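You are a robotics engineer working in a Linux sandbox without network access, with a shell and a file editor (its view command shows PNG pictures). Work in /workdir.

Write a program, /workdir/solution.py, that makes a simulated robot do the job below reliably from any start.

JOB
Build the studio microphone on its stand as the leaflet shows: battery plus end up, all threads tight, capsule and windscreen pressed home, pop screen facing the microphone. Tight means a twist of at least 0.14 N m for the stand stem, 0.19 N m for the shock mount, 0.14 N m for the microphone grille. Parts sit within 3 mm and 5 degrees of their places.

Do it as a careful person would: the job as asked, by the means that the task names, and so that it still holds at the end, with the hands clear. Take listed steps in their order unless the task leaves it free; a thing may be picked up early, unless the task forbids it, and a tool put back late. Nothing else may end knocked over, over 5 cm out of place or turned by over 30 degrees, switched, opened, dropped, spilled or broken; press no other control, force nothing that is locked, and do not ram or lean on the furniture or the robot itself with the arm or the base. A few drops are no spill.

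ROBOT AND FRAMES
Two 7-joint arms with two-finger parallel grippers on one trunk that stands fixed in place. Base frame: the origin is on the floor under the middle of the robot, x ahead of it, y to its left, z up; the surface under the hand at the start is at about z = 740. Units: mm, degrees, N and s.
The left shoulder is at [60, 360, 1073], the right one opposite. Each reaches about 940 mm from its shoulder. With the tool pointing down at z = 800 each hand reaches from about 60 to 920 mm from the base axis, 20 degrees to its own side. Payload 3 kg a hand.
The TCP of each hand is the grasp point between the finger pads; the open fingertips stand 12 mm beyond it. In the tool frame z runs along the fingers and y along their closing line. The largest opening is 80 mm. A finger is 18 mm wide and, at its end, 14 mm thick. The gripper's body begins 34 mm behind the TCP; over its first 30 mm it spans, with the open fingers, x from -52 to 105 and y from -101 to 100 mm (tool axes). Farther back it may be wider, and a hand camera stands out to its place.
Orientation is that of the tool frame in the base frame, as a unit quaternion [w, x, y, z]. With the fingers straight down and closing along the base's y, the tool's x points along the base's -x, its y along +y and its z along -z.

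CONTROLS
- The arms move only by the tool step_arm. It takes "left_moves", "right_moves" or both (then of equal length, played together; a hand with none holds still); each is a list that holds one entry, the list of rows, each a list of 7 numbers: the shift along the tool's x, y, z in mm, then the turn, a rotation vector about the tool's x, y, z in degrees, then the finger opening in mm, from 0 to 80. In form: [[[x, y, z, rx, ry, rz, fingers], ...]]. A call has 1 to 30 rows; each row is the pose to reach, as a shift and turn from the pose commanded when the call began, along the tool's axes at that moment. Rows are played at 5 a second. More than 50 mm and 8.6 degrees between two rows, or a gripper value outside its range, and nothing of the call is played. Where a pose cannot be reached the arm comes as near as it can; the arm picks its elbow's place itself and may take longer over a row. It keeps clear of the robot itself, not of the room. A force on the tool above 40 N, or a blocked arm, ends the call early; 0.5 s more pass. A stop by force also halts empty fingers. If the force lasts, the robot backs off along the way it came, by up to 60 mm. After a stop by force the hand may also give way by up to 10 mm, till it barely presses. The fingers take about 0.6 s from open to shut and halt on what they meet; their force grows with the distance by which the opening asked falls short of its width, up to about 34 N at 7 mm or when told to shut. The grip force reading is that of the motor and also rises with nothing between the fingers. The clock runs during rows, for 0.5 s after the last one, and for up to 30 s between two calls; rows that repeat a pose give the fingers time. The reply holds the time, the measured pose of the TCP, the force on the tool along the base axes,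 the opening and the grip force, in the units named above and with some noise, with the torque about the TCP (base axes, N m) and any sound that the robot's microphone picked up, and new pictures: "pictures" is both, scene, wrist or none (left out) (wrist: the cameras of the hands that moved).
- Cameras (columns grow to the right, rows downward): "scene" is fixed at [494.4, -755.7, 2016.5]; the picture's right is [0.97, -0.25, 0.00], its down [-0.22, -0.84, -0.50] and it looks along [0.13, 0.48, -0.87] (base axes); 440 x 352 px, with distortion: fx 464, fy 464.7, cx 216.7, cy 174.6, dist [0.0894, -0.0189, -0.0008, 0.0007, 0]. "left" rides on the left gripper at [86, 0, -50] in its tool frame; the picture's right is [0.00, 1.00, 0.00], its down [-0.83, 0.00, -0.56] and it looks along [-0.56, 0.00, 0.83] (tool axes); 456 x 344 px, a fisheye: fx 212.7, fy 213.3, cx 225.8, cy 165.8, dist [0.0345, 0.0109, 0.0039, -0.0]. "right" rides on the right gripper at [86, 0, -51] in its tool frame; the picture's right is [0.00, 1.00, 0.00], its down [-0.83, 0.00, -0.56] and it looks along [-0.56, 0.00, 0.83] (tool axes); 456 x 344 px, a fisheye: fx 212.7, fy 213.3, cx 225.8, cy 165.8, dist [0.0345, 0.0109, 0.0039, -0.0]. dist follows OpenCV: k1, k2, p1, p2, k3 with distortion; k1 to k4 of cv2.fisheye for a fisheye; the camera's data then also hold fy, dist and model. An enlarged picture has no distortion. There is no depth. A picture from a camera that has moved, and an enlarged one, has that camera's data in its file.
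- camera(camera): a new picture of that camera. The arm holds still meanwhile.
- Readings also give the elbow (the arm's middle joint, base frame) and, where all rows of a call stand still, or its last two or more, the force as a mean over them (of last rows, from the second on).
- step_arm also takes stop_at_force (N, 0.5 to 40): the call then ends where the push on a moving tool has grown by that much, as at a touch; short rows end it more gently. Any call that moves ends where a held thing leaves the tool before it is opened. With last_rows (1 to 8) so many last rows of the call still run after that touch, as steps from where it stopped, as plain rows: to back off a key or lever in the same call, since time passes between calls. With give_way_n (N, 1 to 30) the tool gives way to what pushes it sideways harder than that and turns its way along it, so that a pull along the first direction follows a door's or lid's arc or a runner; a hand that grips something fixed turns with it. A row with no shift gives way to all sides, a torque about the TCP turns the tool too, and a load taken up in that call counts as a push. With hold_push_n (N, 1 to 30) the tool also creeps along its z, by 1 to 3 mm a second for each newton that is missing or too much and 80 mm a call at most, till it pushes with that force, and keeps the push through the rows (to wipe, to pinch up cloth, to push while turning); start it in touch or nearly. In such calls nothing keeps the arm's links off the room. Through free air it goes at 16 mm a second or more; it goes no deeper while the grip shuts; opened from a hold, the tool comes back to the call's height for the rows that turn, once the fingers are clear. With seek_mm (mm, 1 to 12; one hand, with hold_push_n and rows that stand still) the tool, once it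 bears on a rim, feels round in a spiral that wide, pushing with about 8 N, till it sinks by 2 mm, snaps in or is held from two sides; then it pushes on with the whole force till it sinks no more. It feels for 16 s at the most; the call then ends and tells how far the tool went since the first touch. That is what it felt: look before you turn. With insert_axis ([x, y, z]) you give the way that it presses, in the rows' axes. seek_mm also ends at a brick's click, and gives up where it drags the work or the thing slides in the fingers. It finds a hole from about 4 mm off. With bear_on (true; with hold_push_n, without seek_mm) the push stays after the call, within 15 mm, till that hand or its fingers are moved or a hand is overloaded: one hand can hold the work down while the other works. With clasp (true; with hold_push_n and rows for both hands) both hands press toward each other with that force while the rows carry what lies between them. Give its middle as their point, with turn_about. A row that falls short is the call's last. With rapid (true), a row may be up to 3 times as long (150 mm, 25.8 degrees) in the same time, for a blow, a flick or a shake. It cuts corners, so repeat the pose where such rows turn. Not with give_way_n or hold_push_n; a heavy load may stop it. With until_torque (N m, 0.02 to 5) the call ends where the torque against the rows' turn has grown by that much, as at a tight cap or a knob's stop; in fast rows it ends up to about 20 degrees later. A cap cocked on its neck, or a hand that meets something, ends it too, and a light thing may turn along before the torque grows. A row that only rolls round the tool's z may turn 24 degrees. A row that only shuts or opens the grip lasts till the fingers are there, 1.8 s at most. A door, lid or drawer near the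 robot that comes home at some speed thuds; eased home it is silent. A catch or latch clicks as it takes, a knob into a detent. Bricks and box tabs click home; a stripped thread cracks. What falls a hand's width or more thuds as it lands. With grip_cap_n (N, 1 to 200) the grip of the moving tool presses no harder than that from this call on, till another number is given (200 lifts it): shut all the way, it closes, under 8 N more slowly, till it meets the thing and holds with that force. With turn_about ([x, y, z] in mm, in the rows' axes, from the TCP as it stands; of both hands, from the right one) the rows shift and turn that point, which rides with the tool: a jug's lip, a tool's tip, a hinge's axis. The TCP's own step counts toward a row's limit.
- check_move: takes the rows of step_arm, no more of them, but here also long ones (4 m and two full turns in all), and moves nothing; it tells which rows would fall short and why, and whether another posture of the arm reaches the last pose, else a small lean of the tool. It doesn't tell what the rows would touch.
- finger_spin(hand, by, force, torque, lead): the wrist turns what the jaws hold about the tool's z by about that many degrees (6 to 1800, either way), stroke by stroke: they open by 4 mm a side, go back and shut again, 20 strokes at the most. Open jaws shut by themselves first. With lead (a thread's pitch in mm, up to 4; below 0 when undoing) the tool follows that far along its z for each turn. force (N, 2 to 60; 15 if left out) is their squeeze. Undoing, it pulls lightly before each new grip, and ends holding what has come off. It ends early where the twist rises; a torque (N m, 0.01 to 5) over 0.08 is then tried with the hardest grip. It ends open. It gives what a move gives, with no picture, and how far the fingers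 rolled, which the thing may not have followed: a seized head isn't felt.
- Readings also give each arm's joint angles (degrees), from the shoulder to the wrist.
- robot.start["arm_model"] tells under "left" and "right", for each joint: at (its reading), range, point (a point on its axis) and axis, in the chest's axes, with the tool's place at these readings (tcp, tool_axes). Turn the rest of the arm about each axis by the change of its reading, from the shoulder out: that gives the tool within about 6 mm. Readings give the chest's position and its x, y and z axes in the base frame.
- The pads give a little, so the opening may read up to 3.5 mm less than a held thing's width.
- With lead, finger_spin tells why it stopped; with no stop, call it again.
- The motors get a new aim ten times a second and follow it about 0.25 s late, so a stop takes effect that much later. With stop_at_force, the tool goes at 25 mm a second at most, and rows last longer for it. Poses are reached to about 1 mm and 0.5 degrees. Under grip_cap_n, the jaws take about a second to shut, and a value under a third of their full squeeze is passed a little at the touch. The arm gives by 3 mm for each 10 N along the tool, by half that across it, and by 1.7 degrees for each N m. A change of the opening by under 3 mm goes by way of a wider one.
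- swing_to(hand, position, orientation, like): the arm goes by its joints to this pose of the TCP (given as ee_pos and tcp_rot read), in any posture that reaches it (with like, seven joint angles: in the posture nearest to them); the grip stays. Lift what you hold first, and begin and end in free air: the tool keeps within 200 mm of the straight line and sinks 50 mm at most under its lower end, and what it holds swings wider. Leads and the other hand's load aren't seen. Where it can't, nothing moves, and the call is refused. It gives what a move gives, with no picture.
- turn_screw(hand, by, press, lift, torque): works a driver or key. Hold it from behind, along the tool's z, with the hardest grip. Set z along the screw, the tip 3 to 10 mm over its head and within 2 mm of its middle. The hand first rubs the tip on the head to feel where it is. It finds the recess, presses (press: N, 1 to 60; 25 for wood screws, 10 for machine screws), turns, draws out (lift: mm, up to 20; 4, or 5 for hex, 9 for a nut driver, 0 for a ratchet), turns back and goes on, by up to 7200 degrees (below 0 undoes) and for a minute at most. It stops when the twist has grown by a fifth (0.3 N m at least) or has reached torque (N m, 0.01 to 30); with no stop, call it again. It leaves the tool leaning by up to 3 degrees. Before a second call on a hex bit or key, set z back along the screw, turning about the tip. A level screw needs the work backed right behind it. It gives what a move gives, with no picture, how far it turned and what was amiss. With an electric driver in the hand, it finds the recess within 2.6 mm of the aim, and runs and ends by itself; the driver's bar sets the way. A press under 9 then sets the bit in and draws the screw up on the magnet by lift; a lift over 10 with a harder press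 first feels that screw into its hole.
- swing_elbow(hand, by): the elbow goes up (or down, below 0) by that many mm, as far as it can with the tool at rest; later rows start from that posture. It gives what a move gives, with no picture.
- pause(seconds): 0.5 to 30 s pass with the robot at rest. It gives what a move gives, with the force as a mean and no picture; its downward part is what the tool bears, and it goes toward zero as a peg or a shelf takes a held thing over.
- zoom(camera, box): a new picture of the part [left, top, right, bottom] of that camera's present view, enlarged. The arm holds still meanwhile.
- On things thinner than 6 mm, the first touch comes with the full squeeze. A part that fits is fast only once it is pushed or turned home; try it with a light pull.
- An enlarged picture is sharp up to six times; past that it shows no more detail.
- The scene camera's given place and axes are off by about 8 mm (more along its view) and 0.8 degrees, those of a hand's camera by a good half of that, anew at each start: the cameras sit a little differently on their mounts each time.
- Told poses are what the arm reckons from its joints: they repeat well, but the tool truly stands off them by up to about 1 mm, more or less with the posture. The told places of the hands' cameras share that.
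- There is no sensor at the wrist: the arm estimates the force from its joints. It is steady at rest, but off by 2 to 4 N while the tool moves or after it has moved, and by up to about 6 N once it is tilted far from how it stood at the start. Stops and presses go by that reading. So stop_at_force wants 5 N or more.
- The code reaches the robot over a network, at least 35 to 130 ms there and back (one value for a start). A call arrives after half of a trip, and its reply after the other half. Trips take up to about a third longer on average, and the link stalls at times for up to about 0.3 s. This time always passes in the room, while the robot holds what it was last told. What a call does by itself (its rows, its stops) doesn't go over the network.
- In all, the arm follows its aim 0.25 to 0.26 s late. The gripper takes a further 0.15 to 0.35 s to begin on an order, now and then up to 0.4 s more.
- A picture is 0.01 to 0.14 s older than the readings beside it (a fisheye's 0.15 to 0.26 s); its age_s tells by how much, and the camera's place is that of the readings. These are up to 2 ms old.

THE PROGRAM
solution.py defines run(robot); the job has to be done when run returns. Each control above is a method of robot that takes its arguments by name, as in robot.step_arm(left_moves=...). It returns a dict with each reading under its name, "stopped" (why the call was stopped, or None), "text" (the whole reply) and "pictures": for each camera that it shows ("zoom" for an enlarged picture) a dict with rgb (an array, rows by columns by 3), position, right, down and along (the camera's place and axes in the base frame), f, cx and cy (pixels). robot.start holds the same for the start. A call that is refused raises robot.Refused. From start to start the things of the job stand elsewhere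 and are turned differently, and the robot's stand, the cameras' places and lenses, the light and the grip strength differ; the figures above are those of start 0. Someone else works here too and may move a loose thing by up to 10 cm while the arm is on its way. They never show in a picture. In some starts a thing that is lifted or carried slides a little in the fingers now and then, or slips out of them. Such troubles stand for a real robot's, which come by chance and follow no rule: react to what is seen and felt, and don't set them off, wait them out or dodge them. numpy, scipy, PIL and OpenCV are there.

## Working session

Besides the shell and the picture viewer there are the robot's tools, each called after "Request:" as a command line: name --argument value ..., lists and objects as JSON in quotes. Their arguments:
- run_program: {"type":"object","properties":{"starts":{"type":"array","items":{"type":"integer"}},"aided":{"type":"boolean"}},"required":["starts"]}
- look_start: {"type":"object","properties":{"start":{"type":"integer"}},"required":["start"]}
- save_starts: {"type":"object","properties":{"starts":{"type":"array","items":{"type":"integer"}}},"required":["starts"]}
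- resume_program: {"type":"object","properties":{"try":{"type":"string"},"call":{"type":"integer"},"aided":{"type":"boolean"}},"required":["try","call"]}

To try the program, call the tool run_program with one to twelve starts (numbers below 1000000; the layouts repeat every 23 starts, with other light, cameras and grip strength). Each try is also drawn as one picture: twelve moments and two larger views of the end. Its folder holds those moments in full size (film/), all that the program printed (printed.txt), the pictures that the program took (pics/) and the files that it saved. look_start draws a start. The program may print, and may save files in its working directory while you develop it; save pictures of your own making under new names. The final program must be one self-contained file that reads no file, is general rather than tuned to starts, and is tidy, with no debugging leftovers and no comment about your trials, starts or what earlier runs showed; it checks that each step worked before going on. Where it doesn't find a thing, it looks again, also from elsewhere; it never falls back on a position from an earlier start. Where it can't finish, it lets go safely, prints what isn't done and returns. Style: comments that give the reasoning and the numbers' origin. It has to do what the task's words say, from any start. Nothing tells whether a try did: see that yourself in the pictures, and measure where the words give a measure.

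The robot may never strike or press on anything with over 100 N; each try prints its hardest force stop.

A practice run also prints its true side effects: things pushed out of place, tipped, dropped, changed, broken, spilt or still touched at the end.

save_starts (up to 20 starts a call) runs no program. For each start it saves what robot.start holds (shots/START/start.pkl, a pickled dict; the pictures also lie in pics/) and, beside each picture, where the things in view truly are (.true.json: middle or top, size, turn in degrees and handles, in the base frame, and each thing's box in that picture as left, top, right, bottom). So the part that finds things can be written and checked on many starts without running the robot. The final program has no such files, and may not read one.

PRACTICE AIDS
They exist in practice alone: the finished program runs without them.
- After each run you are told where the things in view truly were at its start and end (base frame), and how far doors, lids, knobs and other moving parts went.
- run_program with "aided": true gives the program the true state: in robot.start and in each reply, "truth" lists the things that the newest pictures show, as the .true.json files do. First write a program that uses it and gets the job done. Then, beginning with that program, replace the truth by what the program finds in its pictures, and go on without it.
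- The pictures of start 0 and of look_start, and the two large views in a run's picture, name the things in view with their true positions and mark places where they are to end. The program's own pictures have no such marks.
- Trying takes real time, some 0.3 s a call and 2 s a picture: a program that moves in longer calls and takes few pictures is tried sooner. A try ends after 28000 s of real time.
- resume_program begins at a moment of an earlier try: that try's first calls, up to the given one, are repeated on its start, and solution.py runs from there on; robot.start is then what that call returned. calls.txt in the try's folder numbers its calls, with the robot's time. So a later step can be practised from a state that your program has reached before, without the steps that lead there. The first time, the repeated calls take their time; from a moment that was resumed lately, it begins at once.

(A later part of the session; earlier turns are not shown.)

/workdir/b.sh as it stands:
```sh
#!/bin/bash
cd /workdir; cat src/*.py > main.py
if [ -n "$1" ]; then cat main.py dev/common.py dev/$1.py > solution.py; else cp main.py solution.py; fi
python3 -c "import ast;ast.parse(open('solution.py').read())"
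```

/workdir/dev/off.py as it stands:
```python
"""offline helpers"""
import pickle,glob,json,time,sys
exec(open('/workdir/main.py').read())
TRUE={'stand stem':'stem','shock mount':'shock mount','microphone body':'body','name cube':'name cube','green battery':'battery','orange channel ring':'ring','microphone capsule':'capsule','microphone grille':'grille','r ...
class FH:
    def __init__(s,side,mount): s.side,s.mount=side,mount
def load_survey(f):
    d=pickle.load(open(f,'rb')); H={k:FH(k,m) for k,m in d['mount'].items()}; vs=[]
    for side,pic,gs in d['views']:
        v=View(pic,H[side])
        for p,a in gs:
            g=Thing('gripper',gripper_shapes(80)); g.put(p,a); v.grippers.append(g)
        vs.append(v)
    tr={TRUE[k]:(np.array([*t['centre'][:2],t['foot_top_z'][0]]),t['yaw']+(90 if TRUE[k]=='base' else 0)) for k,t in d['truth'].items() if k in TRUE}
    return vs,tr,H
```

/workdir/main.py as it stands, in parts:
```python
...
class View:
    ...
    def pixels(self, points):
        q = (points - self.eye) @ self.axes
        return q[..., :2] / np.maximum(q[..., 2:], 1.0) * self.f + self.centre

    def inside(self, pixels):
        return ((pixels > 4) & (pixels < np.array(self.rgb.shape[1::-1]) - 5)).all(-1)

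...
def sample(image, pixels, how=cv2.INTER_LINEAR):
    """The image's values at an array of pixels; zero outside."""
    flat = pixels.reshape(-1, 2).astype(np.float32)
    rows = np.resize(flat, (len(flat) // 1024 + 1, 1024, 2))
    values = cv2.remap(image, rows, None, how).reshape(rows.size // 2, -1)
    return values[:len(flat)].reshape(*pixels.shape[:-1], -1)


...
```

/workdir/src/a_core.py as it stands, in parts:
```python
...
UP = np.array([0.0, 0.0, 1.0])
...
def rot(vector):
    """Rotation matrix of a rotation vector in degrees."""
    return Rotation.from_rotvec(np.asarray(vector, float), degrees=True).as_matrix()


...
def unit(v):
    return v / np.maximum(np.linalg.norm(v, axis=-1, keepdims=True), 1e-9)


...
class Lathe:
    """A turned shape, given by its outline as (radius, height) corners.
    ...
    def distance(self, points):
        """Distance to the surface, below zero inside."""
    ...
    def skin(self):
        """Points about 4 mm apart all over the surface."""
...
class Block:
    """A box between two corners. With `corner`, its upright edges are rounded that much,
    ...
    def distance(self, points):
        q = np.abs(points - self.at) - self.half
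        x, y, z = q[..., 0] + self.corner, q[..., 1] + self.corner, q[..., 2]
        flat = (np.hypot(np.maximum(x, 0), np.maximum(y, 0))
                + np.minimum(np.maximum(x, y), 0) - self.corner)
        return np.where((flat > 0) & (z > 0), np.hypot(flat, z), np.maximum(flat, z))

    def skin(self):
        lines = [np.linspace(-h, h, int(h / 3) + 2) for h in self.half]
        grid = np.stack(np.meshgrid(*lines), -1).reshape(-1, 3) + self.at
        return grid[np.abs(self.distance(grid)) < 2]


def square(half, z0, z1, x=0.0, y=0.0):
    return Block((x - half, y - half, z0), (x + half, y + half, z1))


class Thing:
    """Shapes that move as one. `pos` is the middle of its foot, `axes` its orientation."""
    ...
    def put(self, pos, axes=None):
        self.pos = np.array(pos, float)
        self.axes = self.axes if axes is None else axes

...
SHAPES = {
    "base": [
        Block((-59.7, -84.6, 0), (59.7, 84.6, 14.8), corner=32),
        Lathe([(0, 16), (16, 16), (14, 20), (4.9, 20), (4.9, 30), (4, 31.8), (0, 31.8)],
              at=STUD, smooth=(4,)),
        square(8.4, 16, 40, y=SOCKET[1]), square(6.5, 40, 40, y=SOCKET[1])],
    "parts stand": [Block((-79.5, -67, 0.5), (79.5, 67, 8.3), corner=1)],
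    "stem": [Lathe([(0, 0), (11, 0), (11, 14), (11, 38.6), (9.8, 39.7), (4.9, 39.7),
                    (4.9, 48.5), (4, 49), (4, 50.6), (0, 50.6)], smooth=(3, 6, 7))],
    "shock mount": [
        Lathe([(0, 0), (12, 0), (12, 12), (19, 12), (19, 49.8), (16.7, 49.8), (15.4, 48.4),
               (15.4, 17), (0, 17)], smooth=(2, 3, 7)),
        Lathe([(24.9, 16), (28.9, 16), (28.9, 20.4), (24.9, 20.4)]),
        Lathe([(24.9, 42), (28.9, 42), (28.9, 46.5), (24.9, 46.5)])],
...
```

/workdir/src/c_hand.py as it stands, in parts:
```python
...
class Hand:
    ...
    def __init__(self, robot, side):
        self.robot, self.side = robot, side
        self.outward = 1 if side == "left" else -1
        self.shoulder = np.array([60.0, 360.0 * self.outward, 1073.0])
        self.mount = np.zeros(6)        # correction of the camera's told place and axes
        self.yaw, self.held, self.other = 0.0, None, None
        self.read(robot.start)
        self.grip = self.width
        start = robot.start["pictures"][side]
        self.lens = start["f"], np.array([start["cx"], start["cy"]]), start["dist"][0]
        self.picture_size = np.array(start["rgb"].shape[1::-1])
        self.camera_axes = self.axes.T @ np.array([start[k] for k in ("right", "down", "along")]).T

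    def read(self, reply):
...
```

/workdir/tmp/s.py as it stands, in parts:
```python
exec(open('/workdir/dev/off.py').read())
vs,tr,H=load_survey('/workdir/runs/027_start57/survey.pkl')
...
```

View /workdir/tmp/m.jpg

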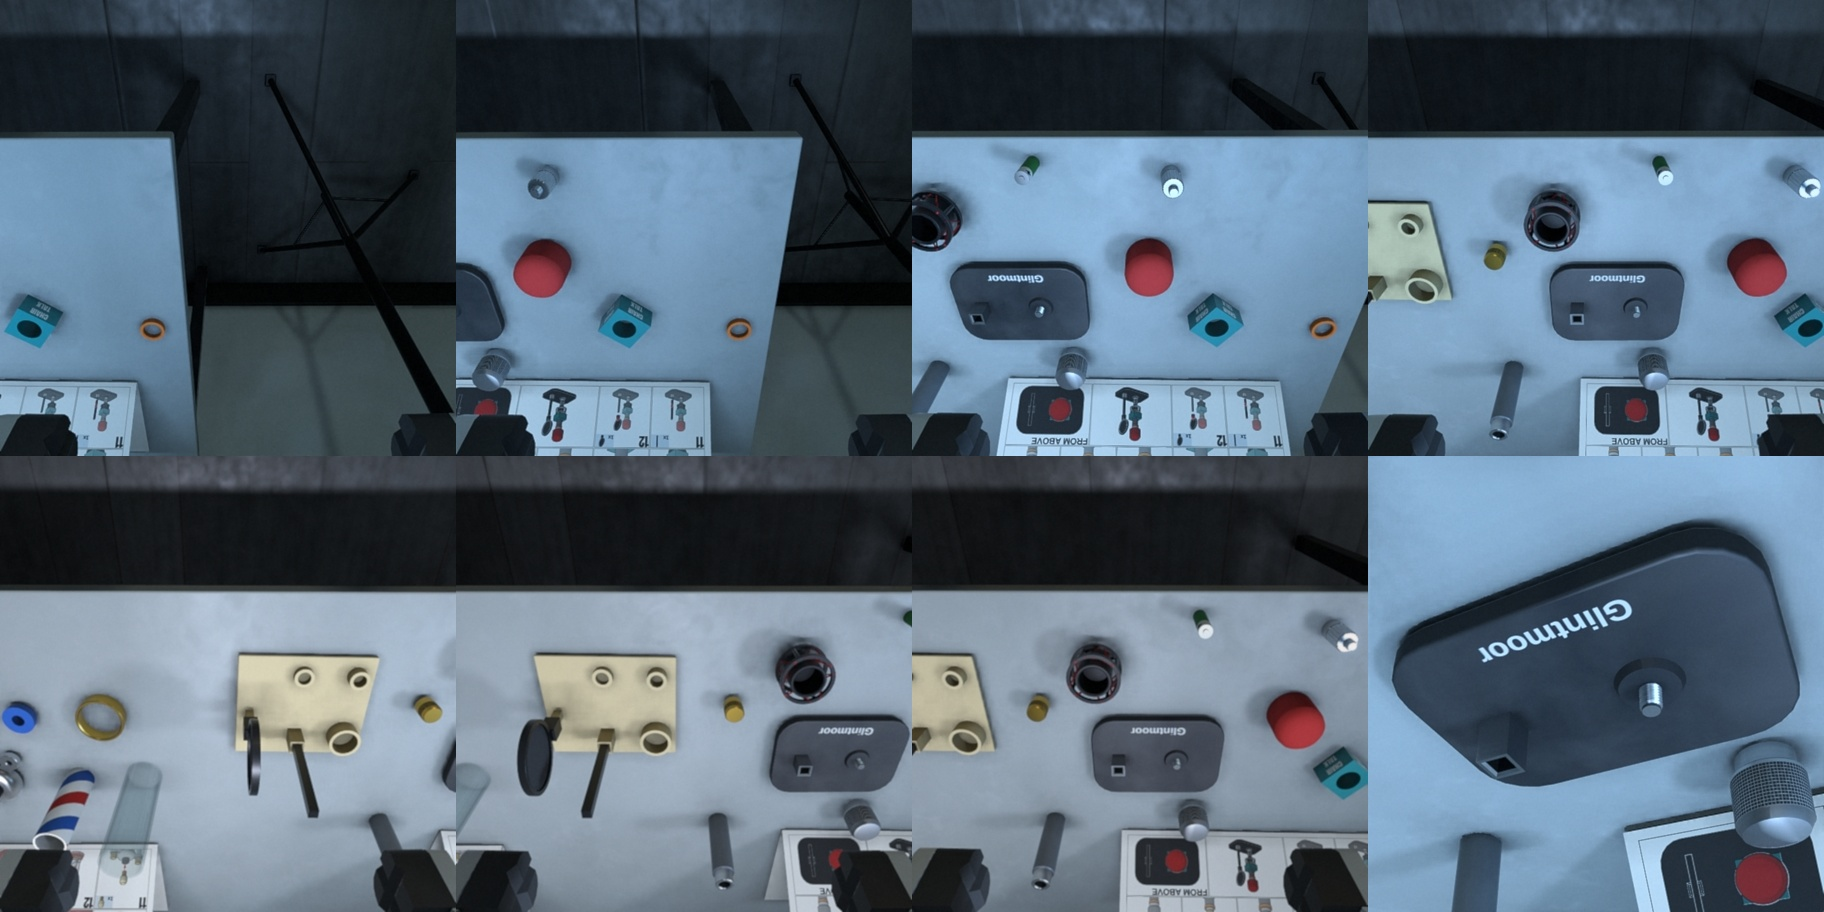

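```bash
cd /workdir && python3 - <<'E'
import re
s=open('src/a_core.py').read()
s=s.replace('''    "parts stand": [Block((-79.5, -67, 0.5), (79.5, 67, 8.3), corner=1)],
''','''    "parts stand": [
        Block((-79.5, -67, 0.5), (79.5, 67, 8.3), corner=1),
        Lathe([(15.5, 9), (19, 9), (19, 29.5), (15.5, 29.5)], at=(-56, 38, 0)),
        Lathe([(7.7, 9), (11.2, 9), (11.2, 23), (7.7, 23)], at=(-57, -44, 0)),
        Lathe([(7.7, 9), (11.2, 9), (11.2, 17), (7.7, 17)], at=(3.5, -43, 0)),
        square(8.6, 9, 33, 6, 37.6), square(5, 9, 49, 63.5, 7.5)],
''')
open('src/a_core.py','w').write(s)
s=open('src/c_hand.py').read()
s=s.replace("self.grip = self.width\n","self.grip = min(self.width, 80.0)\n")
open('src/c_hand.py','w').write(s)
E
./b.sh; cat > /tmp/c.py <<'E'
exec(open('/workdir/dev/off.py').read())
import collections
res=collections.defaultdict(list)
for f in sorted(glob.glob('/workdir/runs/027_start*/survey.pkl')):
    vs,tr,H=load_survey(f)
    T={n:Thing(n,s) for n,s in SHAPES.items()}
    for n,(p,y) in tr.items(): T[n].put(p,rot(y*UP))
    b=T['base'].pos
    for i in (0,1,2,3,8,9,10):
        v=vs[i]
        g=np.stack(np.meshgrid(np.arange(520,900,10),np.arange(-400,400,10)+b[1],[740]),-1).reshape(-1,3)
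        px=v.pixels(g); px=px[v.inside(px)]
        if len(px)<100: continue
        white=np.median(sample(v.image,px),0)
        for n,t in T.items():
            if t.pos is None: continue
            sk=t.skin(); sk=sk[::len(sk)//150+1]
            sk=sk[(t.distance(sk[:,None]+unit(v.eye-sk)[:,None]*Thing.SIGHT_STEPS[:,None])>0.2*np.minimum(Thing.SIGHT_STEPS,4)).all(1)]
            px=v.pixels(sk)
            if not v.inside(px).all(): continue
            c=(sample(v.image,px)+8)/(white+8); l=np.log(c)
            ft=np.c_[l.mean(1),l[:,0]-l[:,2],l[:,1]-(l[:,0]+l[:,2])/2]
            res[n].append(np.r_[np.median(ft,0),ft.std(0)])
for n,r in res.items():
    r=np.array(r); print('%-12s'%n,len(r),'med',np.median(r,0).round(2),'min',r[:,:3].min(0).round(2),'max',r[:,:3].max(0).round(2))
E
python3 /tmp/c.py
```

```text
ring         32 med [-0.4   0.83 -0.04  0.29  0.33  0.03] min [-0.65  0.59 -0.07] max [-0.19  1.09  0.  ]
windscreen   30 med [-0.68  1.08 -0.52  0.36  0.3   0.14] min [-0.82  1.02 -0.56] max [-0.57  1.12 -0.5 ]
stem         31 med [-0.27 -0.04 -0.    0.2   0.04  0.01] min [-0.38 -0.12 -0.02] max [0.01 0.04 0.01]
name cube    26 med [-0.49 -0.61  0.28  0.35  0.32  0.14] min [-0.76 -0.83  0.11] max [-0.22 -0.31  0.39]
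grille       28 med [-0.5  -0.03 -0.01  0.38  0.05  0.01] min [-0.64 -0.09 -0.03] max [-0.34 -0.01  0.  ]
base         31 med [-0.81 -0.05 -0.02  0.37  0.03  0.01] min [-0.97 -0.12 -0.04] max [-0.68  0.01  0.  ]
shock mount  32 med [-1.17 -0.   -0.04  0.65  0.12  0.06] min [-1.41 -0.11 -0.07] max [-0.66  0.1  -0.02]
battery      32 med [-0.57 -0.04  0.04  0.43  0.07  0.2 ] min [-0.92 -0.15 -0.02] max [0.08 0.26 0.09]
parts stand  15 med [0.01 0.31 0.04 0.36 0.09 0.02] min [-0.11  0.28  0.02] max [0.05 0.33 0.05]
body         27 med [-0.68 -0.06 -0.01  0.34  0.06  0.01] min [-1.11 -0.14 -0.04] max [-0.58  0.02 -0.  ]
capsule      30 med [-0.59  0.7   0.18  0.3   0.27  0.08] min [-0.86  0.41  0.12] max [-0.09  0.93  0.24]
post         26 med [-0.8   0.05  0.    0.46  0.2   0.04] min [-1.29 -0.02 -0.02] max [-0.57  0.12  0.02]
pop screen   19 med [-1.06 -0.1  -0.03  0.39  0.14  0.03] min [-1.21 -0.19 -0.05] max [-0.79  0.03 -0.  ]
```

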